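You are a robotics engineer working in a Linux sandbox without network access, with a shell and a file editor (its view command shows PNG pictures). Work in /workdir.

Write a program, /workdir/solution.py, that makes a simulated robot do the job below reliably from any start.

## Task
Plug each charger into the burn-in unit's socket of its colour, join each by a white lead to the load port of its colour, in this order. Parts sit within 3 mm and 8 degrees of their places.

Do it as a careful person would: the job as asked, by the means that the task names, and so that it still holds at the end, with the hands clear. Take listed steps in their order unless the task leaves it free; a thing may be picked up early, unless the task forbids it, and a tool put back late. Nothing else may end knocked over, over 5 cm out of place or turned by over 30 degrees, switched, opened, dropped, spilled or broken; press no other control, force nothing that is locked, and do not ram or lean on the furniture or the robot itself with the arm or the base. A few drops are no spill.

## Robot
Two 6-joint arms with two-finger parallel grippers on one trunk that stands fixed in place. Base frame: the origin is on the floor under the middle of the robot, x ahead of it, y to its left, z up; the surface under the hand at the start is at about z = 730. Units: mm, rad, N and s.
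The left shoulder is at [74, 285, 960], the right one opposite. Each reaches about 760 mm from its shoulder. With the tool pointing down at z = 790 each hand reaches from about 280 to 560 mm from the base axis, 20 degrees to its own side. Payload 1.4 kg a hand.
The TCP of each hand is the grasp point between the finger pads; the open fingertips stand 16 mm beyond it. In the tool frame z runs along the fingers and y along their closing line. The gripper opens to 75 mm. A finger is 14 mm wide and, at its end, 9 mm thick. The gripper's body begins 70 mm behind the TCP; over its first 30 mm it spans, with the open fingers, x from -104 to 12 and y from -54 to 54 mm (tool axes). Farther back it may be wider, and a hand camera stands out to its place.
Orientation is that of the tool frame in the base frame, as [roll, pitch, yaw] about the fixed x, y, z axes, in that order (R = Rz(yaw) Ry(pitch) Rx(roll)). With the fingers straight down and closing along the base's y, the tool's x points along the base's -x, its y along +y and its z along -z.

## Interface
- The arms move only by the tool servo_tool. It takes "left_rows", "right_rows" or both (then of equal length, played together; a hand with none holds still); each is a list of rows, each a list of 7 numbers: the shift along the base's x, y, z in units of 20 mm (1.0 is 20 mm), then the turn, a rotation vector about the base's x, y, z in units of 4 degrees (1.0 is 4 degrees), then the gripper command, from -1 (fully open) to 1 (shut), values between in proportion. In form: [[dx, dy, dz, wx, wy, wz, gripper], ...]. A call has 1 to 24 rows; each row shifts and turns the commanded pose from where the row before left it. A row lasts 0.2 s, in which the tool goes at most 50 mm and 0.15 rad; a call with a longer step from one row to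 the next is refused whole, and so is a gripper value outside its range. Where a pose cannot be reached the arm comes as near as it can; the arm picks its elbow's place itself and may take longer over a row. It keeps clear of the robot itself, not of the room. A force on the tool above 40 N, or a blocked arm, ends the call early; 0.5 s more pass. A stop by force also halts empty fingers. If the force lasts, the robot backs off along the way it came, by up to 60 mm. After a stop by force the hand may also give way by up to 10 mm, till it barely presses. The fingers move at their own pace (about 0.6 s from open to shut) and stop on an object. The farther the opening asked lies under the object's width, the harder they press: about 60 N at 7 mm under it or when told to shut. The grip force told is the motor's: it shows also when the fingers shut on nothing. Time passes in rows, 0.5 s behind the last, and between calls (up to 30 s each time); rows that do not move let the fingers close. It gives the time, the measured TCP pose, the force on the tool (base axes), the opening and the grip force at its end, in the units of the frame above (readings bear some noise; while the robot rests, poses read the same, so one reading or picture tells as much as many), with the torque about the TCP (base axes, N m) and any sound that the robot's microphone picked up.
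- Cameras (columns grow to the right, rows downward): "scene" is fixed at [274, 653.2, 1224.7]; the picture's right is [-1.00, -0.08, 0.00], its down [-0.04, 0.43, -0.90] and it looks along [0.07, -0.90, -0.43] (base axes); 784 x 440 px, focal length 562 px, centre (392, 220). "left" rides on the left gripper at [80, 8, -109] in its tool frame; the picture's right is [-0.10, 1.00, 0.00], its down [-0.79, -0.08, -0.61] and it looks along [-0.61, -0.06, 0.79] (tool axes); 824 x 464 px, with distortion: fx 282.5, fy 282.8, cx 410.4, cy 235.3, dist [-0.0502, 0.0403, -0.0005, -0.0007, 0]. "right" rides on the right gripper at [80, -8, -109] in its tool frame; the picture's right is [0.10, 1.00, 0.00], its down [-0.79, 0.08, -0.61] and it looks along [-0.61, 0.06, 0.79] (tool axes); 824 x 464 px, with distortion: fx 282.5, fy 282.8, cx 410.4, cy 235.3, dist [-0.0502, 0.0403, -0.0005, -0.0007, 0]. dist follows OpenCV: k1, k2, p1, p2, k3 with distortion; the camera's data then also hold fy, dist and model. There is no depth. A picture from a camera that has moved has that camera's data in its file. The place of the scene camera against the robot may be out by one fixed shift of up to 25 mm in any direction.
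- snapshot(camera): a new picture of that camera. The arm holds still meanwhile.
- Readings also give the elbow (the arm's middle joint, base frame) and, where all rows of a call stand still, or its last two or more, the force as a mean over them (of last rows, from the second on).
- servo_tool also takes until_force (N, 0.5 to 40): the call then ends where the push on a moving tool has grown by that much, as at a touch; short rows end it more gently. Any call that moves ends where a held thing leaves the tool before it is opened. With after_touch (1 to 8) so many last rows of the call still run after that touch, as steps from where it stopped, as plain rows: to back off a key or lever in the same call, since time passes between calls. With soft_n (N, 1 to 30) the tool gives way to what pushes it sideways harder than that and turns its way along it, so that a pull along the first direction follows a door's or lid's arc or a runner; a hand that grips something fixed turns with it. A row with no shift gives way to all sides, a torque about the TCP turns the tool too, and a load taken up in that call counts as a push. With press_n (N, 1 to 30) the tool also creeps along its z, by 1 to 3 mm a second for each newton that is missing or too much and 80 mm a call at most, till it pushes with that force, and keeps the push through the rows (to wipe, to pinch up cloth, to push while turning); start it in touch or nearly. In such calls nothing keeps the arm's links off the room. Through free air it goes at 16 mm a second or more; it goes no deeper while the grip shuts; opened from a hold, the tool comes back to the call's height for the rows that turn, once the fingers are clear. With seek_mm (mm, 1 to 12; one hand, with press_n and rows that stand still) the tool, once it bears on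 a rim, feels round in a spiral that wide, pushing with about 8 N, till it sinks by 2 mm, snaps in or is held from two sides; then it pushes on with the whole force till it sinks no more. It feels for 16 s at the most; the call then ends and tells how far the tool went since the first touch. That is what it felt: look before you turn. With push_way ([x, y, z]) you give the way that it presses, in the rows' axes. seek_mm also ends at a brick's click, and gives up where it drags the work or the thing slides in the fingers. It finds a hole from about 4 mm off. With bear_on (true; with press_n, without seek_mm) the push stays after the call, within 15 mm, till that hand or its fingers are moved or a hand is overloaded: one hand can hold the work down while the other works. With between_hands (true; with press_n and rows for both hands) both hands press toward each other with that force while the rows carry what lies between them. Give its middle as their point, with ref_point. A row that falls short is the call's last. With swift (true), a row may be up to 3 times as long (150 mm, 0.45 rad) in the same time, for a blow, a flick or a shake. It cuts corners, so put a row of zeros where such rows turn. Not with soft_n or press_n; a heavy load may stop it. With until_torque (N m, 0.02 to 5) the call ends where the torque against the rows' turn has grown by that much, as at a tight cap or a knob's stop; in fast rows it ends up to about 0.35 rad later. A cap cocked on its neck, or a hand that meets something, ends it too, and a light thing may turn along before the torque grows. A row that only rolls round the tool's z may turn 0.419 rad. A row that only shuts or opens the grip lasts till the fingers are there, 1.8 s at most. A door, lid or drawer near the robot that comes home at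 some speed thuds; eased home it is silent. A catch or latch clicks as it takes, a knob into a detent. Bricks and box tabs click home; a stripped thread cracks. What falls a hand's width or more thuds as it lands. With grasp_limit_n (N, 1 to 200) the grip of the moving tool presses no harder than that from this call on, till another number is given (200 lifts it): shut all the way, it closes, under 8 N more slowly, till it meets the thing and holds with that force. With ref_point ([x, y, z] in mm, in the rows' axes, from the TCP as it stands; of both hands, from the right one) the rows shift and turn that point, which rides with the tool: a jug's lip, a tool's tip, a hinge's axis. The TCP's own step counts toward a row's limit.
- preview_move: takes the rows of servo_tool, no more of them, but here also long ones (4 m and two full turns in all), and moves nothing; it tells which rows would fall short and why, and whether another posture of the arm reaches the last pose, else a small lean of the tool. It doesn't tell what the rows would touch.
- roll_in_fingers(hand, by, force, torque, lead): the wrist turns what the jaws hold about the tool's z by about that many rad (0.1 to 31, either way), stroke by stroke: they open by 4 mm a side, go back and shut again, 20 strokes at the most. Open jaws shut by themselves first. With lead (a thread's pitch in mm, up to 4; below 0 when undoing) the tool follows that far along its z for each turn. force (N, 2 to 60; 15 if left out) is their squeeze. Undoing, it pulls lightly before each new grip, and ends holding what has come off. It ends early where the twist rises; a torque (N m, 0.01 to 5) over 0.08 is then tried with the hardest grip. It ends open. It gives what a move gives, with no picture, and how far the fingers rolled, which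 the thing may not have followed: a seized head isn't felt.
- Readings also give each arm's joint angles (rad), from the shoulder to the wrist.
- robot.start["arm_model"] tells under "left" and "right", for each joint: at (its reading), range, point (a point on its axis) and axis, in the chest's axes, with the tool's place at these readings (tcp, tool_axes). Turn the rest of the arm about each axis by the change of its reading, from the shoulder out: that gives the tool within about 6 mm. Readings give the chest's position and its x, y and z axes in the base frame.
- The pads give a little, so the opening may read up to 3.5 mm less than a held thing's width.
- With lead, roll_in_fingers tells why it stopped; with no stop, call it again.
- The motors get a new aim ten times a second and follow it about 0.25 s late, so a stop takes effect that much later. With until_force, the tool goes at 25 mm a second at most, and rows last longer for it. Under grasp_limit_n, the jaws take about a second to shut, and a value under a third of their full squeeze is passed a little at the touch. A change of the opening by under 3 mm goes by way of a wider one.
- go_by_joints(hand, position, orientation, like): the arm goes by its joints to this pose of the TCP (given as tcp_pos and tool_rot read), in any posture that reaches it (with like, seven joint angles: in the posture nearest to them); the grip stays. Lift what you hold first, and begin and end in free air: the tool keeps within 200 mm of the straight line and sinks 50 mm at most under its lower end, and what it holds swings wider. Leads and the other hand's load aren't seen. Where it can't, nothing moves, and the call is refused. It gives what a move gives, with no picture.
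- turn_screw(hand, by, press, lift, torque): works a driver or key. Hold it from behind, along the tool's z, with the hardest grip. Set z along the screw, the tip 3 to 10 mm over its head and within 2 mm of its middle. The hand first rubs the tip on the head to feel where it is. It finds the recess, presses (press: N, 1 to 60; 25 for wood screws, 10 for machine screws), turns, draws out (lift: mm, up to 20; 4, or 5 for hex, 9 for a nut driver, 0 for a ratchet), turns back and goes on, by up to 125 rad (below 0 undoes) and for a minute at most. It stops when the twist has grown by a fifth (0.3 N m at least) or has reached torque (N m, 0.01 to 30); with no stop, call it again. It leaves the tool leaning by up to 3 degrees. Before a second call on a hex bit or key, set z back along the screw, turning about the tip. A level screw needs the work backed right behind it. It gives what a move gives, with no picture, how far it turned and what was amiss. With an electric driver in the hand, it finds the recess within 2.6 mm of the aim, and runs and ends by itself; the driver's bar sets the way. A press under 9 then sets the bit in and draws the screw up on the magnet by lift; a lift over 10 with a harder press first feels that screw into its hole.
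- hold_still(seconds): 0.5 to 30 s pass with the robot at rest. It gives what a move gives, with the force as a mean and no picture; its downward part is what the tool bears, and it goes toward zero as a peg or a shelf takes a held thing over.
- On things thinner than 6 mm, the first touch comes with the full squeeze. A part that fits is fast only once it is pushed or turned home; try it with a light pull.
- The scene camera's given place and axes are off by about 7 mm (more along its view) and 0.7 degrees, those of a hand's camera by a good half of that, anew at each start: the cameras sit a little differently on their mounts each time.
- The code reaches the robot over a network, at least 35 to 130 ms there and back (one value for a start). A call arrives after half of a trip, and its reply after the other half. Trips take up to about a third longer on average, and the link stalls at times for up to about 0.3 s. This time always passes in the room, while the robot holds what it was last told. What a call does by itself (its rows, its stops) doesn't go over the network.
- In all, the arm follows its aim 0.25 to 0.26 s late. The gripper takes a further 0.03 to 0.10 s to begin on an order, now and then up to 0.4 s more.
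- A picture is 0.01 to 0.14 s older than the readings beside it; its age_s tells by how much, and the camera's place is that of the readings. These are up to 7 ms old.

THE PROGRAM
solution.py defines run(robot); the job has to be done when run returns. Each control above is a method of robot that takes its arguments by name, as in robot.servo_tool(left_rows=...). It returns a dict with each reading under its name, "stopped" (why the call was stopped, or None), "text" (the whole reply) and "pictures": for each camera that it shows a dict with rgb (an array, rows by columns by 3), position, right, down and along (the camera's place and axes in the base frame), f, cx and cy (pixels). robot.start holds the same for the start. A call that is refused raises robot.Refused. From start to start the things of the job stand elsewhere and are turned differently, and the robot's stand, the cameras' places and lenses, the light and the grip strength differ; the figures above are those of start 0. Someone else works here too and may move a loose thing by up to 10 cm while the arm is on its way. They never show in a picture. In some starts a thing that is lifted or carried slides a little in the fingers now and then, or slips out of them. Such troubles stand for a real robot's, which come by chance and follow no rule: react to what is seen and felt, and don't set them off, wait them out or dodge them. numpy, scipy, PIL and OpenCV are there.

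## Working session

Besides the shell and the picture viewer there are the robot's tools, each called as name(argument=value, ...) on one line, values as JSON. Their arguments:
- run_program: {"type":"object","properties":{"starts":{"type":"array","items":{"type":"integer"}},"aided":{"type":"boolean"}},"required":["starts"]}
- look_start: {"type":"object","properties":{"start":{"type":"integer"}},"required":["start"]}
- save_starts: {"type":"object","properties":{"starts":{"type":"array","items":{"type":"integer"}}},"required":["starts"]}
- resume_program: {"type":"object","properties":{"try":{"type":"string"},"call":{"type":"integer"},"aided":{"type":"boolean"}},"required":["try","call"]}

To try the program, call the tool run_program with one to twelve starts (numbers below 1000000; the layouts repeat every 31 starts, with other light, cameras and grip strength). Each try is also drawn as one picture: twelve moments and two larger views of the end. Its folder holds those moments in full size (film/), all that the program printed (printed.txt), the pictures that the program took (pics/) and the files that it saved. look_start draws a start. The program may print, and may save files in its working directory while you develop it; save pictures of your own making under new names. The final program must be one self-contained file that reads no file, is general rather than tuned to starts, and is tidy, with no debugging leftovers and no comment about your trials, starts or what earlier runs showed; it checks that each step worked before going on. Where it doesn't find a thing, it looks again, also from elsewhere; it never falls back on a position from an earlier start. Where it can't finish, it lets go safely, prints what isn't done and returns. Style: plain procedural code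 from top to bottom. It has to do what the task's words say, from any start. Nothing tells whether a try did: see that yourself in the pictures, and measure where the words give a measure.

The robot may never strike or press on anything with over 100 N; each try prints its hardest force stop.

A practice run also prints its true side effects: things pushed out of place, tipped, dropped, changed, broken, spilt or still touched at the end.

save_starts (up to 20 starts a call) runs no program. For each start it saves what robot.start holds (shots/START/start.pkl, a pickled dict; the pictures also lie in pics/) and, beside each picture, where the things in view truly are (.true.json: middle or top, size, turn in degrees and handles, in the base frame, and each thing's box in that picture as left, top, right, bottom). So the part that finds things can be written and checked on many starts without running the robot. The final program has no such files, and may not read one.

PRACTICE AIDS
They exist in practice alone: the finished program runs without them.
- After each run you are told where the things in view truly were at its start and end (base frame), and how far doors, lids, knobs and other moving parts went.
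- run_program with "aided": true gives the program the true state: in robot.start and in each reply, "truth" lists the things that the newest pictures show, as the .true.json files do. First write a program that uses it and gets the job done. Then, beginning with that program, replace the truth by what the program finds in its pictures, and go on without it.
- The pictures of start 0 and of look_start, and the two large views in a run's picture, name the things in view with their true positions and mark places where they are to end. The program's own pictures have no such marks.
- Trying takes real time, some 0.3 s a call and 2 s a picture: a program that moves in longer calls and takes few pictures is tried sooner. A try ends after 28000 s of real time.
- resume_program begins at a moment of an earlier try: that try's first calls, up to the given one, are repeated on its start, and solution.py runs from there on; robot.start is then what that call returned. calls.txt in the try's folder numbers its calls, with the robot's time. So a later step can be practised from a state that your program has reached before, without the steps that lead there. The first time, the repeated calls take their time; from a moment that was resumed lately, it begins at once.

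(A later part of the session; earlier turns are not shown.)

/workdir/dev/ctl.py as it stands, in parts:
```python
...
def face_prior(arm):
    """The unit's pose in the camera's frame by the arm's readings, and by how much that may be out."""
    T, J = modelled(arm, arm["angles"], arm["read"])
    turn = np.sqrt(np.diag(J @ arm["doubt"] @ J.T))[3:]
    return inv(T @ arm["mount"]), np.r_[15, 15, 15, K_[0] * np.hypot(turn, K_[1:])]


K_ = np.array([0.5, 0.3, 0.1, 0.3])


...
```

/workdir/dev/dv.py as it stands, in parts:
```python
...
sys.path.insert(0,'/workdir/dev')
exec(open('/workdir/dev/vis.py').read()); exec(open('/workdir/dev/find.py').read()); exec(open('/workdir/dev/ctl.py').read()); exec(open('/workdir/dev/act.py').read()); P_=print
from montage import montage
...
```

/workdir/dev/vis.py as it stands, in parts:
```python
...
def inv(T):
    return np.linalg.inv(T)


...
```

```bash
cd /workdir; export OMP_NUM_THREADS=1; python dev/bench.py 0.5,0.5,0.1,1.2 34:l 42:l 14:r > dev/o3.txt 2>&1 & python dev/bench.py 0.5,2,0.1,4 34:l 42:l 14:r > dev/o4.txt 2>&1; wait; paste <(cut -c1-65 dev/o3.txt | awk '{printf "%-66s\n",$0}') dev/o4.txt
```

```text
0.5,0.5,0.1,1.2 34:l 97s q [64. 70. 78.]                          	0.5,2,0.1,4 34:l 92s q [64.  68.5 76. ]
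    l pickmiss  24 [ 0.5 -1.   1.1] [0.9 1.  0.9]                 	    l pickmiss  24 [ 0.6 -0.9  0.9] [1.1 1.  0.9]
    l tip c 10 [-5.4  0.3 -0.6] [0.7 0.2 0.2]                     	    l tip c 10 [-4.4  0.1 -0.9] [0.6 0.1 0.2]
    l tip nY 3 [-0.1 -0.6 -0.3] [0.1 0.1 0.2]                     	    l tip nY 3 [-0.1 -0.5 -0.4] [0.1 0.2 0.2]
    l tip wY 12 [ 2.4 -0.4 -2.3] [3.7 0.5 1.2]                    	    l tip wY 12 [ 2.7 -0.4 -2.7] [3.7 0.5 1. ]
0.5,0.5,0.1,1.2 42:l 59s q [69.  73.  83.5]                       	0.5,2,0.1,4 42:l 65s q [68.  73.5 84. ]
    l pickmiss  20 [ 0.1  0.4 -0.8] [0.8 0.6 1.2]                 	    l pickmiss  20 [ 0.2  0.5 -0.8] [0.8 0.5 1.2]
    l tip c 6 [-3.   0.1  0.5] [0.5 0.4 0.2]                      	    l tip c 6 [-2.3 -0.1  0.3] [0.3 0.4 0.2]
    l tip nY 4 [-1.1 -0.1  0.4] [0.3 0.4 0.1]                     	    l tip nY 4 [-1.1 -0.1  0.4] [0.3 0.3 0.1]
    l tip wY 3 [-0.1  0.2 -1.3] [0.9 0.1 0.5]                     	    l tip wY 3 [ 0.5  0.1 -1.6] [0.2 0.  0.3]
0.5,0.5,0.1,1.2 14:r 70s q [70.  79.  91.5]                       	0.5,2,0.1,4 14:r 65s q [71.  79.  92.5]
    r pickmiss  48 [ 0.6  0.7 -0.8] [1.2 1.7 1.1]                 	    r pickmiss  48 [ 0.2  0.5 -0.8] [1.7 1.5 1.1]
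    r survey  73 [-0.7  0.3  0. ] [0.6 0.6 0. ]                   	    r survey  74 [-0.8 -0.   0. ] [0.8 0.6 0. ]
    r tip c 27 [-1.2 -0.  -0.3] [0.4 0.3 0.5]                     	    r tip c 27 [-1.2 -0.1 -0.3] [0.5 0.3 0.5]
    r tip n 7 [ 0.1  0.4 -0.6] [0.4 0.2 0.2]                      	    r tip n 7 [ 0.2  0.3 -0.6] [0.4 0.2 0.2]
    r tip w 8 [-0.6 -0.  -1.1] [1.  0.3 0.6]                      	    r tip w 8 [-0.6 -0.1 -1.2] [1.  0.3 0.6]
```

```bash
cd /workdir; python - <<'E'
p='/workdir/dev/ctl.py'; s=open(p).read()
s=s.replace('''    return inv(T @ arm["mount"]), np.r_[15, 15, 15, K_[0] * np.hypot(turn, K_[1:])]


K_ = np.array([0.5, 0.3, 0.1, 0.3])
''','''    return inv(T @ arm["mount"]), np.r_[15, 15, 15, np.hypot(turn / 2, (0.5, 0.05, 1.2))]  # The readings tell the pitch best.
''')
open(p,'w').write(s)
E
grep "table\|costs" runs/019_start19/out.txt | cut -c1-150 | head -20; ls runs/019_start19 runs/018_start19 | tr '\n' ' '
```

```text
  table #1 wi(-112,227,-36)77 na(-136,191,-36)84 wi(-156,131,3)95 na(-151,93,3)87 wi(-139,-5,-15)98 na(-150,-42,-16)92 wi(-162,-116,-17)89 na(-174,-15
  costs [[3.2, 15.9, 20.0, 20.0, 20.0], [20.0, 20.0, 3.1, 20.0, 20.0], [20.0, 20.0, 20.0, 2.9, 20.0], [20.0, 3.2, 20.0, 20.0, 20.0], [20.0, 20.0, 20.0
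  table #2 wi(-111,228,-36)83 na(-135,193,-36)89 wi(-155,132,3)92 na(-150,94,2)84 wi(-138,-4,-15)92 na(-150,-45,-16)83 wi(-161,-117,-17)96 na(-174,-15
  costs [[13.0, 20.0, 20.0, 20.0], [4.5, 20.0, 20.0, 20.0], [20.0, 20.0, 2.8, 20.0], [20.0, 2.7, 20.0, 20.0], [20.0, 20.0, 20.0, 4.0]]
  table #3 wi(-111,228,-36)79 na(-135,193,-36)83 wi(-153,146,-1)62 wi(-154,130,3)91 na(-149,96,1)80 na(-154,88,6)93 wi(-137,5,-20)66 wi(-137,-6,-15)93
  table #4 wi(-110,228,-37)78 na(-134,194,-36)89 wi(-154,133,2)95 na(-150,90,5)93 wi(-138,-1,-15)95 na(-149,-45,-15)88 wi(-161,-116,-17)94 na(-174,-15
  costs [[13.5, 20.0, 20.0, 20.0], [20.0, 20.0, 2.4, 20.0], [20.0, 2.3, 20.0, 20.0], [2.9, 20.0, 20.0, 20.0], [20.0, 20.0, 20.0, 3.0]]
  table #5 wi(-111,228,-36)81 na(-135,193,-36)88 wi(-155,132,3)95 na(-152,90,5)94 wi(-138,-3,-15)92 na(-151,-44,-16)94 wi(-162,-115,-17)92 na(-174,-15
  costs [[13.0, 20.0, 20.0, 20.0], [20.0, 20.0, 2.4, 20.0], [20.0, 2.4, 20.0, 20.0], [2.5, 20.0, 20.0, 20.0], [20.0, 20.0, 20.0, 3.3]]
  table #6 wi(-111,228,-35)86 na(-135,193,-35)80 wi(-155,132,3)97 na(-152,91,4)92 wi(-139,-3,-15)92 na(-151,-44,-16)94 wi(-162,-115,-17)96 na(-175,-15
  costs [[13.9, 20.0, 20.0, 20.0], [20.0, 20.0, 2.4, 20.0], [2.5, 20.0, 20.0, 20.0], [20.0, 2.5, 20.0, 20.0], [20.0, 20.0, 20.0, 3.4]]
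  table #7 wi(-111,228,-36)81 na(-135,193,-36)88 wi(-155,132,3)97 na(-151,92,2)93 wi(-138,-3,-15)95 na(-151,-43,-16)91 wi(-162,-115,-17)93 na(-174,-15
  costs [[13.0, 20.0, 20.0, 20.0], [20.0, 20.0, 2.4, 20.0], [20.0, 2.3, 20.0, 20.0], [2.5, 20.0, 20.0, 20.0], [20.0, 20.0, 20.0, 3.3]]
  table #8 wi(-111,228,-35)84 na(-135,193,-35)78 wi(-155,132,2)98 na(-152,90,4)94 wi(-139,-3,-16)96 na(-151,-43,-17)95 wi(-162,-115,-17)92 na(-175,-15
  costs [[13.6, 20.0, 20.0, 20.0], [20.0, 20.0, 2.5, 20.0], [20.0, 2.5, 20.0, 20.0], [2.5, 20.0, 20.0, 20.0], [20.0, 20.0, 20.0, 3.2]]
  table #9 wi(-114,229,-34)96 na(-135,193,-35)87 wi(-155,132,3)94 na(-153,91,4)94 wi(-138,-3,-16)98 na(-150,-41,-16)92 wi(-162,-115,-17)93 na(-175,-15
  costs [[13.7, 20.0, 20.0, 20.0], [20.0, 2.7, 20.0, 20.0], [20.0, 20.0, 2.4, 20.0], [3.0, 20.0, 20.0, 20.0], [20.0, 20.0, 20.0, 3.1]]
  table #10 wi(-112,228,-35)92 na(-135,193,-35)86 wi(-155,132,3)95 na(-153,91,4)96 wi(-138,-1,-16)94 na(-151,-43,-17)92 wi(-163,-115,-17)96 na(-175,-1
  costs [[14.1, 20.0, 20.0, 20.0], [2.8, 20.0, 20.0, 20.0], [20.0, 20.0, 2.3, 20.0], [20.0, 2.6, 20.0, 20.0], [20.0, 20.0, 20.0, 3.2]]
  table #11 wi(-110,228,-34)81 na(-135,193,-36)91 wi(-155,132,3)95 na(-154,90,4)94 wi(-138,-3,-15)98 na(-150,-44,-15)86 wi(-162,-115,-17)93 na(-175,-1
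runs/018_start19: calls.txt film film.png log.pkl out.txt pics printed.txt solution.py  runs/019_start19: calls.txt film film.png log.pkl out.txt pics printed.txt solution.py table01.pkl table02.pkl table03.pkl table04.pkl table05.pkl table06.pkl table07.pkl table08.pkl table09.pkl table10.pkl table11.pkl 
```

```bash
cd /workdir; ls dev; wc -l dev/vis.py dev/find.py dev/ctl.py dev/act.py dev/rec.py; cat dev/build.sh
```

```text
a.png
a1.png
a1narrow.png
a1wide.png
a6.png
a6narrow.png
a6wide.png
act.py
b.png
bench.py
build.sh
calib.pkl
cam_017_start13.pkl
cam_017_start14.pkl
cam_017_start17.pkl
cam_017_start19.pkl
cam_020_start13.pkl
cam_020_start14.pkl
cam_020_start17.pkl
cam_020_start19.pkl
cam_020_start32.pkl
cam_020_start33.pkl
cam_020_start34.pkl
cam_020_start36.pkl
cam_020_start37.pkl
cam_020_start39.pkl
cam_020_start42.pkl
cmdlog.py
ctl.py
dv.py
ev.py
exp.py
find.py
fitparts.py
fitplugs.py
fitunit.py
fitunit2.py
fix_017_start13.pkl
fix_017_start14.pkl
kin.py
lib0.py
m.png
montage.py
mounts.pkl
o1.txt
o2.txt
o3.txt
o4.txt
old
pv.py
rec.py
replay.py
t1.py
t10.py
t11.py
t12.py
t13.py
t14.py
t15.py
t16.py
t17.py
t18.py
t19.py
t2.py
t20.py
t21.py
t22.py
t23.py
t24.py
t25.py
t26.py
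t27.py
t28.py
t29.py
t3.py
t30.py
t31.py
t32.py
t33.py
t34.py
t35.py
t36.py
t37.py
t38.py
t39.py
t4.py
t40.py
t41.py
t42.py
t43.py
t44.py
t45.py
t46.py
t47.py
t48.py
t49.py
t5.py
t50.py
t51.py
t52.py
t6.py
t7.py
t8.py
t9.py
tv.py
unitviews.pkl
v0.py
views_005_start1.pkl
views_005_start6.pkl
vis.py
  363 dev/vis.py
  211 dev/find.py
  266 dev/ctl.py
  528 dev/act.py
   45 dev/rec.py
 1413 total
cd /workdir; cat dev/vis.py dev/find.py dev/ctl.py dev/act.py dev/rec.py $1 > solution.py; python -c "import ast;ast.parse(open('solution.py').read())"
```

```bash
cd /workdir; cat dev/act.py
```

```text
# ---------------------------------------------------------------- picking up and laying down

FINGER_ROOM = 12.0
ON_ITS_SIDE = 65.0


def grasp_of(kind, along, tilt, flip=0):
    """The tool's pose on a lying part, with the fingertips down on the table that far along it."""
    lean = np.radians(tilt)
    height = 16 * np.cos(lean) + 6.5 * np.sin(lean) - SIZES[kind][1] / 2
    return pose((along, 0, 0), (0, 0, flip)) @ tool_pose((-16 * np.sin(lean), 0, height), tilt)


GRASPS = {"charger": grasp_of("charger", -24, 40), "wide": grasp_of("wide", -12, 40), "narrow": grasp_of("narrow", -15.5, 45)}


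def hand_points(opening):
    """Points on the fingers and round the camera, in the tool's frame."""
    t = np.linspace(0, 1, 30)[:, None]
    lines = [np.add(tip, t * np.array(way)) + (0, opening / 2, 0) for tip, way in (
        ((-6.5, 0, 16), (-97, 0, -71)), ((-6.5, 3, 16), (-97, 22, -71)), ((6.5, 0, 16), (5, 0, -86)), ((6.5, 3, 16), (5, 22, -86)))]
    camera = [(80 + x, y, -109 + z) for x in (-14, 14) for y in (0, 12, 24) for z in (-14, 14)]
    half = np.vstack(lines + [camera])
    return np.vstack([half, half * (1, -1, 1)])


def overlap(table, thing, tool):
    """How many points of the hand, opened for a thing and at this pose, would be inside other things."""
    points = apply(tool, hand_points(SIZES[thing["kind"]][0] + FINGER_ROOM))
    heights = on_map(height_map(table, thing), points)
    return np.sum((heights > 0) & (points[:, 2] < heights + 2))


def crowding(table, thing, grasp):
    """How much is in the way of a grasp: other things, and cables that the fingertips would pinch too."""
    tool, width = thing["pose"] @ grasp, SIZES[thing["kind"]][0]
    sweep = [(x, side * (width / 2 + y), 16) for x in range(-7, 14, 2) for y in range(1, 8) for side in (-1, 1)]
    return overlap(table, thing, tool) + on_map(thing["cables"], apply(tool, sweep)).sum() // 4


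def hindrance(arm, table, thing, grasp):
    """How much speaks against a grasp: what is in its way, and that it has failed there before."""
    tool = thing["pose"] @ grasp
    return crowding(table, thing, grasp) + 5 * sum(np.abs(six(inv(tool) @ other)).max() < 8 for other in arm["failed grasps"])


def by_cable(thing, grasp):
    return np.linalg.norm(apply(grasp, (0, 0, 16))[:2]) > LENGTHS[thing["kind"]]


def holds_squarely(arm, kind):
    return holds(arm) and abs(arm["opening"] + 1.3 - SIZES[kind][0]) < 1.8


def fit_lying(pic, thing, place, afresh):
    """A lying thing's pose in the unit's frame, near a place, and how well it fits; afresh allows it to be farther off."""
    outline, expected = outline_of(thing, "off mat"), inv(pic["camera"]) @ place
    start = slide_onto(pic, outline, expected, 5 if afresh else 1.5)
    if afresh:
        starts = [T @ pose((x, 0, 0)) for T in (expected, start) for x in (0, -8, 8)]
        start, share = best_of(fit(pic, outline, T, expected, (15, 15, 0.7 if pic["fixed"] else 8, 0.5, 0.5, 10)) for T in starts)
        if share > 0.65 and np.linalg.norm((inv(expected) @ start)[:3, 3]) > 7:
            expected = start
    T, share = fit(pic, outline, start, expected, (0.7, 3, 3, 0.5, 0.5, 4))
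    if share < 0.8:  # A twisted cable may roll its plug.
        rolled = [expected @ pose(turn=(roll, 0, 0)) for roll in range(-75, 91, 15)]
        tipped = best_of(fit(pic, outline, slide_onto(pic, outline, R, 3), R, (1, 3, 3, 8, 4, 6)) for R in rolled)
        if tipped[1] > share + 0.12:
            T, share = tipped
    return pic["camera"] @ T, share


def see_lying(arm, thing, place, afresh):
    """The pose in which to take a lying thing, if a new picture shows it near a place; the hand follows a roll part of the way."""
    pic = look(arm)
    seen, share = fit_lying(pic, thing, place, afresh)
    roll = (np.degrees(np.arctan2(seen[2, 1], seen[2, 2])) + 90) % 180 - 90
    P_(arm["robot"].n, " pick", pic["note"], "q%.2f" % share, six(seen)[[0, 1, 2, 5]], "roll %d" % roll, "off", six(inv(seen) @ in_unit(arm) @ inv(arm["grasp"])), "F", arm["force"], truth_near(arm, place))  #D
    if afresh:
        arm["roll"] = roll * (share > 0.6)
    if share > 0.45:
        follows = np.clip(arm["roll"], -30, 30) * (20 < abs(arm["roll"]) < ON_ITS_SIDE)
        return pose(seen[:3, 3], (0, 0, heading_of(seen))) @ pose(turn=(follows, 0, 0))
    seen_twice = any(np.linalg.norm((tool - place)[:3, 3]) < 90 for tool in arm["failed grasps"])
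    return place if seen_twice and pic["fixed"] else None  # What two surveys show is there, though hidden from here.


def straddle(arm, thing, grasp):
    """Bring the open fingers down on either side of a lying thing; gives its pose in the hand, or None."""
    width, height = SIZES[thing["kind"]]
    arm["grasp"] = grasp  #D
    set_opening(arm, width + FINGER_ROOM, wait=False)
    go(arm, raised(thing["pose"] @ grasp, 110), raised(thing["pose"] @ grasp, 65))
    place = see_lying(arm, thing, thing["pose"], True)
    for attempt in range(5):
        if place is None or not go(arm, raised(place @ grasp, height + 5), step=12):
            return None
        place = see_lying(arm, thing, place, False)
        if place is None or np.linalg.norm((inv(place) @ in_unit(arm) @ inv(grasp))[:2, 3]) > 3.5 + attempt:
            continue
        touch_down(arm, place @ grasp)
        seen = see_lying(arm, thing, place, False)
        x, y, z, _, pitch, _ = six(grasp @ inv(in_unit(arm)) @ (place if seen is None else seen))
        if -2.5 < x < 4 and abs(y) < 5 and z > -5:
            P_("  straddled", np.array([x, y, z, pitch]))  #D
            return inv(grasp) @ pose((x, 0, min(z, 0)), (0, pitch, 0))
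        if z < -5 and abs(y) < 3:  # A finger stands on something beside it.
            set_opening(arm, width + FINGER_ROOM / 2, wait=False)
    return None


def pick(arm, thing, grasp, anyhow):
    """Take a lying thing, squarely or anyhow, and lift it; gives it with its pose in the hand, or None with the hand empty."""
    park(arm["other"])
    held = straddle(arm, thing, grasp)
    if held is not None and (anyhow or abs(arm["roll"]) < ON_ITS_SIDE):
        set_opening(arm, 0)
        P_("  gripped", arm["opening"])  #D
        least, most = (0.8, 7.5) if by_cable(thing, grasp) else (7.5, SIZES[thing["kind"]][0] + 3.5)
        if least < arm["opening"] < most if anyhow else holds_squarely(arm, thing["kind"]):
            go(arm, raised(in_unit(arm), 30), step=10)
        else:
            let_go(arm)
    if holds(arm):
        return dict(thing, held=held)
    arm["failed grasps"].append(thing["pose"] @ grasp)
    return None


def carry(arm, goal):
    """Bring the tool to a pose over the things on the table."""
    here = in_unit(arm)
    go(arm, raised(here, max(0, 64 - here[2, 3])), raised(goal, max(0, 64 - goal[2, 3])), goal, step=20)


def let_go(arm):
    set_opening(arm, arm["opening"] + FINGER_ROOM + 1)
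    here = in_unit(arm)
    back = -20 * unit_length(here[:3, 1] @ pose(turn=(0, 0, 90))[:3, :3])
    go(arm, pose(back * (1, 1, 0) + (0, 0, 35)) @ here, step=10)


def lay_down(arm, goal):
    """Set down what the hand holds, with the tool at about this pose, and let go."""
    carry(arm, raised(goal, 40))
    look(arm)
    if holds(arm):
        go(arm, raised(goal, 15), step=12)
        touch_down(arm, goal)
        let_go(arm)


def other_grasps(table, thing):
    """Ways to take a thing that is only to be moved: more upright, from its far end, or a plug by its sleeve or cable."""
    kind = thing["kind"]
    spots = [pose((along, 0, 0)) for along in ((-20,) if kind == "charger" else (-13, -33))]
    for length in () if kind == "charger" else (15, 36):
        tracks = [cable_tracks(pic, thing["pose"], length - 1, length + 1)[0] for pic in table["pics"]]
        x, y, heading, cost = min(tracks, key=lambda track: track[3])
        if cost < 2:
            spots.append(inv(thing["pose"]) @ pose((x, y, thing["pose"][2, 3]), (0, 0, np.degrees(heading) + 180)))
    return [spot @ grasp_of(kind, 0, tilt, flip) for spot in spots for tilt, flip in ((20, 0), (0, 0), (40, 0), (20, 180), (0, 180))]


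def set_aside(arms, table, thing, places):
    """Move a lying thing to one of some free places, turned toward the unit; False if no hand can."""
    kind, heading = thing["kind"], heading_of(thing["pose"])
    ways = [(arms[name], grasp) for grasp in other_grasps(table, thing) for name in ("right", "left")]
    for arm, grasp in sorted(ways, key=lambda way: hindrance(way[0], table, thing, way[1])):
        taken = thing["pose"] @ grasp
        goals = [lying(kind, *spot, heading * rest) @ grasp for rest in (0, 0.5) for _, spot in places]
        goals = [goal for goal in goals if overlap(table, thing, goal) <= 2]
        for goal in goals if goals and in_reach(arm, raised(taken, 110), taken) else []:
            if in_reach(arm, raised(taken, 110), taken, raised(taken, 45), raised(goal, 45), goal):
                P_("SET ASIDE", arm["name"], kind, thing.get("colour"), six(thing["pose"])[[0, 1, 5]], six(goal @ inv(grasp))[[0, 1, 5]], six(grasp)[[0, 3, 4]], hindrance(arm, table, thing, grasp))  #D
                if pick(arm, thing, grasp, anyhow=True):
                    if abs(arm["roll"]) > 45 and not by_cable(thing, grasp):  # Twist the cable back.
                        goal = goal @ inv(grasp) @ pose((0, 0, 3), (-50 * np.sign(arm["roll"]), 0, 0)) @ grasp
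                    lay_down(arm, goal)
                return True
    return False

# ---------------------------------------------------------------- plugging in

def tip_of(part):
    return part["held"] @ pose((TIPS[part["kind"]], 0, 0))


def see_in_hand(arm, part, seat):
    """Dip the part before its seat, with the mat behind it, and measure how it sits in the fingers; False if it won't do."""
    carry(arm, pose((-90, seat[1, 3], PORT_HEIGHT + 8), (0, 20, 0)) @ inv(tip_of(part)))
    pic = look(arm)
    outlines, expected = [outline_of(part, layer) for layer in ("off mat", "white")], inv(arm["mount"]) @ part["held"]
    T, share = best_of(fit(pic, outline, expected, expected, (0.7, 0.5, 0.7, 0.3, 0.7, 0.3), (3, 2, 1.5)) for outline in outlines)
    if share < 0.8 and holds(arm):
        starts = [expected @ pose((x, 0, z), (0, pitch, 0)) for x in (-6, 0, 6) for z in range(-6, 5, 2) for pitch in (-8, 0, 8)]
        slid = best_of(fit(pic, outline, start, expected, (3, 0.5, 4, 0.3, 6, 0.3)) for start in starts for outline in outlines)
        P_("  search %.2f %.2f" % (share, slid[1]), six(inv(expected) @ slid[0]))  #D
        if slid[1] > share + 0.15:
            T, share = slid
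    P_(arm["robot"].n, " in hand q%.2f" % share, pic["note"], six(GRASPS[part["kind"]] @ part["held"])[[0, 2, 4]], "->", six(GRASPS[part["kind"]] @ arm["mount"] @ T), arm["opening"], truth_near(arm, pic["camera"] @ T), six(pic["camera"] @ T)[[2, 4]])  #D
    part["held"] = arm["mount"] @ T
    hand = apply(seat @ inv(part["held"]), hand_points(arm["opening"]))
    face = np.where(hand[:, 2] < PORT_HEIGHT + 12, seat[0, 3], np.where(hand[:, 2] < UNIT_TOP + 3, 0, np.inf))
    fits = np.all(hand[:, 0] < face - 1.5) and hand[:, 2].min() > 9
    _, _, sunk, _, tipped, _ = six(GRASPS[part["kind"]] @ part["held"])
    return pic["fixed"] and share > 0.4 and fits and sunk > -7 and abs(tipped) < 8.5 and holds_squarely(arm, part["kind"])


def tip_offset(arm, part, seat):
    """Where a new picture shows the part's tip: its depth in the socket and how far aside and above."""
    pic = look(arm)
    e = six(inv(seat) @ in_unit(arm) @ tip_of(part))
    P_(arm["robot"].n, "  tip", pic["note"], e, "F", arm["force"], truth_near(arm, seat), arm["heard"])  #D
    return e[:3]


def press(arm, part, goal, steps):
    """Command the tool through steps: each a shift from a goal, in the unit's axes, and a force to push ahead with."""
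    axes, tip = to_unit(arm)[:3, :3], tip_of(part)[:3, 3]
    follow(arm, [pose((x, y, z) @ axes) @ goal @ wound_up(arm, force * axes[0], tip) for x, y, z, force in steps])


def corrected(arm, goal, error):
    return pose(-np.array(error) @ to_unit(arm)[:3, :3]) @ goal


def find_mouth(arm, part, seat, wanted):
    """Peck at a socket, correcting the aim by sight, till the tip lands as wanted or enters; gives the aim and the depth."""
    side = 7 * np.sign(arm["angles"][0])  # The same run-up each time takes up the joints' play and friction alike.
    run_up = [(x, y, 0, 0) for x, y in ((-7, 0), (-11, 0), (-13, side), (-13, side), (-12, 0.4 * side), (-11, 0), (-8, 0), (-6, 0))]
    touch = [(x, 0, z, force) for x, z, force in (
        (-4, 0, 0), (-2, 0, 0), (0, 0, 0), (1, 0, 0), (1, 0, 1), (1, 0, 2), (1, 1, 3), (1, -1, 4), (1, 0, 4), (1, 0, 6), (1, 0, 8))]
    arm["aim"], goal = arm["read"], in_base(arm, seat @ inv(tip_of(part)))
    press(arm, part, goal, [(-22, 0, 0, 0)] + 2 * run_up[1:] + [(-5, 0, 0, 0)] * 2)
    goal = corrected(arm, goal, tip_offset(arm, part, seat) - (-5, *wanted))
    face, arm["heard"] = 1.7, ""
    for peck in range(4):
        press(arm, part, goal, run_up + touch)
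        depth, *miss = tip_offset(arm, part, seat) - (0, *wanted)
        if not -6 < depth < face + 1.8 or np.abs(miss).max() < 1.1 or peck == 3 or not holds(arm):
            return goal, depth
        face, goal = min(face, depth), corrected(arm, goal, 0.8 * np.r_[0, miss])


def push_home(arm, part, seat, goal, depth):
    """Push on, harder at each step, till the part snaps in or goes no deeper, then ease off; gives the depth."""
    force, stalls = 8, 0
    for _ in range(10):
        ahead, force = min(depth + 2, TIPS[part["kind"]]), min(force + 4, 20)
        press(arm, part, goal, [(depth, 0, 0, force - 2), (ahead, 0, 1, force - 1), (ahead, 0, -1, force), (ahead, 0, 0, force)])
        before, depth = depth, tip_offset(arm, part, seat)[0]
        stalls += force == 20 and depth - before < 0.4
        if "snap" in arm["heard"] or stalls > 2 * (depth > 4) or not holds(arm):
            break
        if depth - before > 2:
            force -= 4
    press(arm, part, goal, [(depth, 0, 1.5 * (1 - share), force * share) for share in (0.75, 0.5, 0.25, 0, 0)])
    return depth


def insert(arm, part, seat):
    """Bring a held part into its socket, aiming a little elsewhere each time that fails; True if it is in far enough to stay."""
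    for wanted in ((0, 0), (0, -1.3), (0, 1.3), (-0.8, -2.4), (0.8, 2.4)):
        if not (holds(arm) and see_in_hand(arm, part, seat)):
            return False
        goal, depth = find_mouth(arm, part, seat, wanted)
        blocked = depth <= -6 or not holds(arm)
        if not blocked:
            depth = push_home(arm, part, seat, goal, depth)
        if "snap" in arm["heard"] or depth > 4 + TIPS[part["kind"]] / 4:
            return True
        go(arm, pose((-14 - TIPS[part["kind"]], 0, 0)) @ in_unit(arm), step=4)
        if blocked:
            break
    return False


def seated_pose(pics, part):
    """The pose at which pictures show a part in its socket, home or not, or None."""
    outline, fits = outline_of(part), []
    for pic in pics:
        for out in (0, -TIPS[part["kind"]] / 3):
            expected = inv(pic["camera"]) @ part["pose"] @ pose((out, 0, 0))
            T, share = fit(pic, outline, expected, expected, (2, 1, 0.5, 1, 2, 2), (5, 4, 3, 2, 1.5))
            fits.append((pic["camera"] @ T, (share + out / 50) * (np.linalg.norm((inv(expected) @ T)[:3, 3]) < 4)))
    seen, share = best_of(fits)
    P_("  seated?", part["kind"], pics[0]["note"], "q%.2f" % share, six(inv(part["pose"]) @ seen))  #D
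    return seen if share > 0.45 else None


def is_home(seen, part):
    """A wide plug may droop with its charger, which from above looks like standing out, so it is given more slack."""
    return seen is not None and seen[0, 3] > part["pose"][0, 3] - (6 if part["kind"] == "wide" else 2.4)


def check_socket(arm, part):
    """Look at a socket from close by, then from farther back if need be; gives the pose of the part in it, or None."""
    for _ in range(3):
        seen = seated_pose([look(arm)], part)
        if seen is not None:
            return seen
        go(arm, pose((-15, 0, 20)) @ in_unit(arm))
    return None


def hover_over(arm, part):
    park(arm["other"])
    set_opening(arm, SIZES[part["kind"]][0] + FINGER_ROOM, wait=False)
    carry(arm, pose((-20, 0, 45)) @ part["pose"] @ GRASPS[part["kind"]])


def push_again(arm, part, seen):
    """Take a fresh hold of a part that stands in its socket, push it home and let go; False if there was no good hold."""
    kind, seat = part["kind"], part["pose"]
    out = min(seen[0, 3] - seat[0, 3], 0)
    place = seat @ pose((out, 0, 0))
    P_("  PUSH AGAIN", out)  #D
    hover_over(arm, part)
    for height in (20, 0, 0):
        look(arm)
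        go(arm, raised(place @ pose((-1, 0, 0)) @ GRASPS[kind], height), step=8)
    look(arm)
    set_opening(arm, 0)
    gripped = holds_squarely(arm, kind)
    if gripped:
        held, arm["heard"] = dict(part, held=inv(in_unit(arm)) @ place), ""
        push_home(arm, held, seat, corrected(arm, arm["aim"], (TIPS[kind] + out, 0, 0)), TIPS[kind] + out)
    let_go(arm)
    return gripped


def places_for(arms, table, thing, y, keep_clear):
    """Free places from which a thing can well be taken to the socket at y."""
    least_x = TRUNK_FRONT + 180 - unit_place(arms)[0]
    return free_places(table, thing, (-50 if thing["kind"] == "charger" else -120, y), least_x, keep_clear)


def arms_for(arms, seat):
    """The arms that can push well at a seat, the nearer first."""
    across = unit_place(arms)[1] + seat[1, 3]
    return [arm for arm in sorted(arms.values(), key=lambda arm: -across * arm["side"]) if across * arm["side"] > -50]


def fetch(arms, table, thing, seat, keep_clear, attempt):
    """Bring a lying thing into a socket; gives the arm that holds it there, or None. One that lies awkwardly is only moved."""
    kind, grasp = thing["kind"], GRASPS[thing["kind"]]
    places, taken = places_for(arms, table, thing, seat[1, 3], keep_clear), thing["pose"] @ grasp
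    arm = next((arm for arm in arms_for(arms, seat) if in_reach(arm, raised(taken, 110), taken)), None)
    P_("PLUG IN", kind, thing.get("colour"), six(thing["pose"])[[0, 1, 5]], "to", int(seat[1, 3]), arm and arm["name"], "overlap", arm and hindrance(arm, table, thing, grasp), "attempt", attempt)  #D
    if arm is None or hindrance(arm, table, thing, grasp) > 2 + attempt:
        if set_aside(arms, table, thing, places) or arm is None:
            return None
    part = pick(arm, thing, grasp, anyhow=False)
    if part and insert(arm, part, seat):
        return arm
    if holds(arm):
        lay_down(arm, lying(kind, *places[0][1], 0) @ grasp if places else taken)
    elif part is None and abs(arm["roll"]) > 45:
        set_aside(arms, table, thing, places)
    return None


def plug_in(arms, table, part, thing, keep_clear, attempt):
    """One go at seating a part, which stands loose in its socket or lies as this thing; notes it as plugged once it is home."""
    arm, seen, firm = arms_for(arms, part["pose"])[0], None, False
    if seated_pose(table["pics"], part) is not None:
        hover_over(arm, part)
        seen = check_socket(arm, part)
    if seen is None:
        arm = thing and fetch(arms, table, thing, part["pose"], keep_clear, attempt)
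        if arm is None:
            return
        firm = "snap" in arm["heard"]
        let_go(arm)
        seen = check_socket(arm, part)
    if seen is not None and not (firm and is_home(seen, part)):
        firm = push_again(arm, part, seen)
        seen = check_socket(arm, part)
    if firm and is_home(seen, part):
        arm["plugged"][part["colour"], part["kind"]] = dict(part, pose=seen)

# ---------------------------------------------------------------- the job

TIME_LIMIT = 7200.0


def blocks(charger, y):
    """Whether a lying charger is in the way of another that goes into the socket at y."""
    corners = apply(charger["pose"], [(x, side, 0) for x in (0, -CHARGER_LENGTH) for side in (-17, 17)])
    return corners[:, 0].max() > -95 and corners[:, 1].min() < y + 28 and corners[:, 1].max() > y - 28


def look_over(arms, bays, plugged, thorough):
    """Survey the table; if thorough, also strike out the plugged parts that are no longer home."""
    if arms["right"]["time"] > TIME_LIMIT:
        raise TimeoutError("it has taken too long")
    pics = survey(arms, thorough)
    for (colour, kind), part in reversed(list(plugged.items())) if thorough else []:
        covered = kind == "charger" and (colour, "wide") in plugged
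        if not covered and not is_home(seated_pose(pics, part), part):
            P_("MISSING", colour, kind)  #D
            del plugged[colour, kind]
    loose = [colour for colour in bays if (colour, "charger") not in plugged]
    return read_table(pics, loose, list(plugged.values()))


def plug_chargers(arms, bays, plugged):
    """Plug in the chargers, first moving any that lie before another's socket."""
    attempts = dict.fromkeys(bays, 0)
    for _ in range(40):
        waiting = {colour: y for colour, y in bays.items() if (colour, "charger") not in plugged}
        if all(attempts[colour] > 7 for colour in waiting):
            return
        table = look_over(arms, bays, plugged, any(attempts[colour] > 1 for colour in waiting))
        chargers = {thing["colour"]: thing for thing in table["lying"] if thing["kind"] == "charger"}
        blockers = {colour: [other for other in chargers if colour in chargers and other != colour and blocks(chargers[other], y)]
                    for colour, y in waiting.items()}
        clear_of = {colour: [y for other, y in waiting.items() if other != colour] for colour in waiting}
        ready = [colour for colour in waiting if not blockers[colour] and attempts[colour] <= 7]
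        if ready:
            colour = min(ready, key=lambda colour: attempts[colour] - 2.5 * (colour not in chargers))  # A missing one is sought first.
            part = {"kind": "charger", "colour": colour, "pose": pose((-0.8, waiting[colour], PORT_HEIGHT))}
            plug_in(arms, table, part, chargers.get(colour), clear_of[colour], attempts[colour])
            attempts[colour] += 1
            continue
        places = {colour: places_for(arms, table, chargers[colour], waiting[colour], clear_of[colour])
                  for others in blockers.values() for colour in others}
        for colour in sorted((colour for colour in places if places[colour]), key=lambda colour: places[colour][0][0]):
            if set_aside(arms, table, chargers[colour], places[colour]):
                break


def lying_plugs(table, kind):
    """The lying plugs of a kind, from right to left."""
    return sorted((thing for thing in table["lying"] if thing["kind"] == kind), key=lambda thing: thing["pose"][1, 3])


def other_end(table, seated, kind):
    """The lying plug of a kind that the cable from a seated one runs to, or None."""
    ends, costs = lying_plugs(table, kind), []
    taken = [seated["colour"]] + [part["colour"] for part in table["plugged"] if part["kind"] == kind]
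    rivals = [plug for plug in table["lying"] + table["plugged"] if plug["kind"] == seated["kind"] and plug.get("colour") not in taken]
    for plug in [seated] + rivals:
        tracks = [cable_tracks(pic, plug["pose"]) for pic in table["pics"]]
        costs.append([min(20, *[lead_cost(track, end["pose"]) for track in tracks]) for end in ends])
    P_("  costs", np.array(costs).round(1).tolist())  #D
    pairs = dict(zip(*linear_sum_assignment(costs)))
    traced = [costs[start][end] < 20 for start, end in pairs.items()]
    return ends[pairs[0]] if 0 in pairs and (traced[0] or len(ends) == len(costs) and all(traced[1:])) else None


def first_ends(table, y):
    """The ends of the rightmost lying lead, the one that had better go first to the bay at y in front."""
    def bother(end):
        across = end["pose"][1, 3] - y if end["kind"] == "wide" else y + LOAD_OFFSET - end["pose"][1, 3]
        awkward = crowding(table, end, GRASPS[end["kind"]]) > 2 or abs(heading_of(end["pose"])) > 65
        return max(across - 25, 0) + 10 * awkward + 4 * (end["kind"] == "narrow")  # Carried across the other end, it twists the cable.
    return sorted((plug for kind in PLUG_BODIES for plug in lying_plugs(table, kind)[:1]), key=bother)


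def join_bay(arms, bays, plugged, colour):
    """Run a lead from a plugged-in charger to its load port."""
    attempts = {"wide": 0, "narrow": 0}
    while (colour, "charger") in plugged:
        kinds = [kind for kind in attempts if (colour, kind) not in plugged]
        tried = sum(attempts[kind] for kind in kinds)
        if not kinds or tried > 9:
            return
        seats = {"wide": plugged[colour, "charger"]["pose"] @ pose((-CHARGER_LENGTH, 0, 0)),
                 "narrow": pose((-0.8, bays[colour] + LOAD_OFFSET, PORT_HEIGHT))}
        before = len(plugged)
        table = look_over(arms, bays, plugged, tried > 1)
        if len(plugged) < before:
            continue
        if len(kinds) == 2:
            ends = first_ends(table, bays[colour])
            plug = ends[-1 if tried // 4 == 1 else 0] if ends else None
            kind = plug["kind"] if plug else kinds[tried % 2]
        else:
            kind = kinds[0]
            plug = other_end(table, plugged[colour, "wide" if kind == "narrow" else "narrow"], kind)
        plug_in(arms, table, {"kind": kind, "colour": colour, "pose": seats[kind]}, plug, [], attempts[kind])
        attempts[kind] += 1


def do_job(arms, plugged):
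    for arm in arms.values():
        park(arm["other"])
        pic = get_bearings(arm)
        if pic is None:
            print("The burn-in unit was not found.")
            return
    bays = dict(zip(bay_colours(pic), BAYS))
    P_(bays)  #D
    for _ in range(3):
        plug_chargers(arms, bays, plugged)
        save_state("s1", arms["left"]["robot"], arms=arms, bays=bays, plugged=plugged)  #D
        for colour in reversed(bays):
            join_bay(arms, bays, plugged, colour)
        look_over(arms, bays, plugged, True)
        if len(plugged) == 3 * len(bays):
            return


def run(robot):
    plugged = {}
    arms = {name: new_arm(robot, name, plugged) for name in ("left", "right")}
    arms["left"]["other"], arms["right"]["other"] = arms["right"], arms["left"]
    try:
        do_job(arms, plugged)
    except Exception as error:
        P_(traceback.format_exc())  #D
        LIMIT[0] += 40  #D
        print("The work was broken off:", error)
    for arm in sorted(arms.values(), key=holds, reverse=True):
        if holds(arm):
            x, _, z = in_unit(arm)[:3, 3]
            lay_down(arm, pose((min(0, -110 - x), 0, 15 - z)) @ in_unit(arm))
        park(arm)
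    for colour in HUES:
        if (colour, "charger") not in plugged:
            print(f"Not done: the {colour} charger is not plugged in.")
        if (colour, "wide") not in plugged or (colour, "narrow") not in plugged:
            print(f"Not done: the {colour} charger is not joined to its load port.")
    if len(plugged) == 3 * len(HUES):
        print("All five chargers are plugged in and joined to their load ports.")
```

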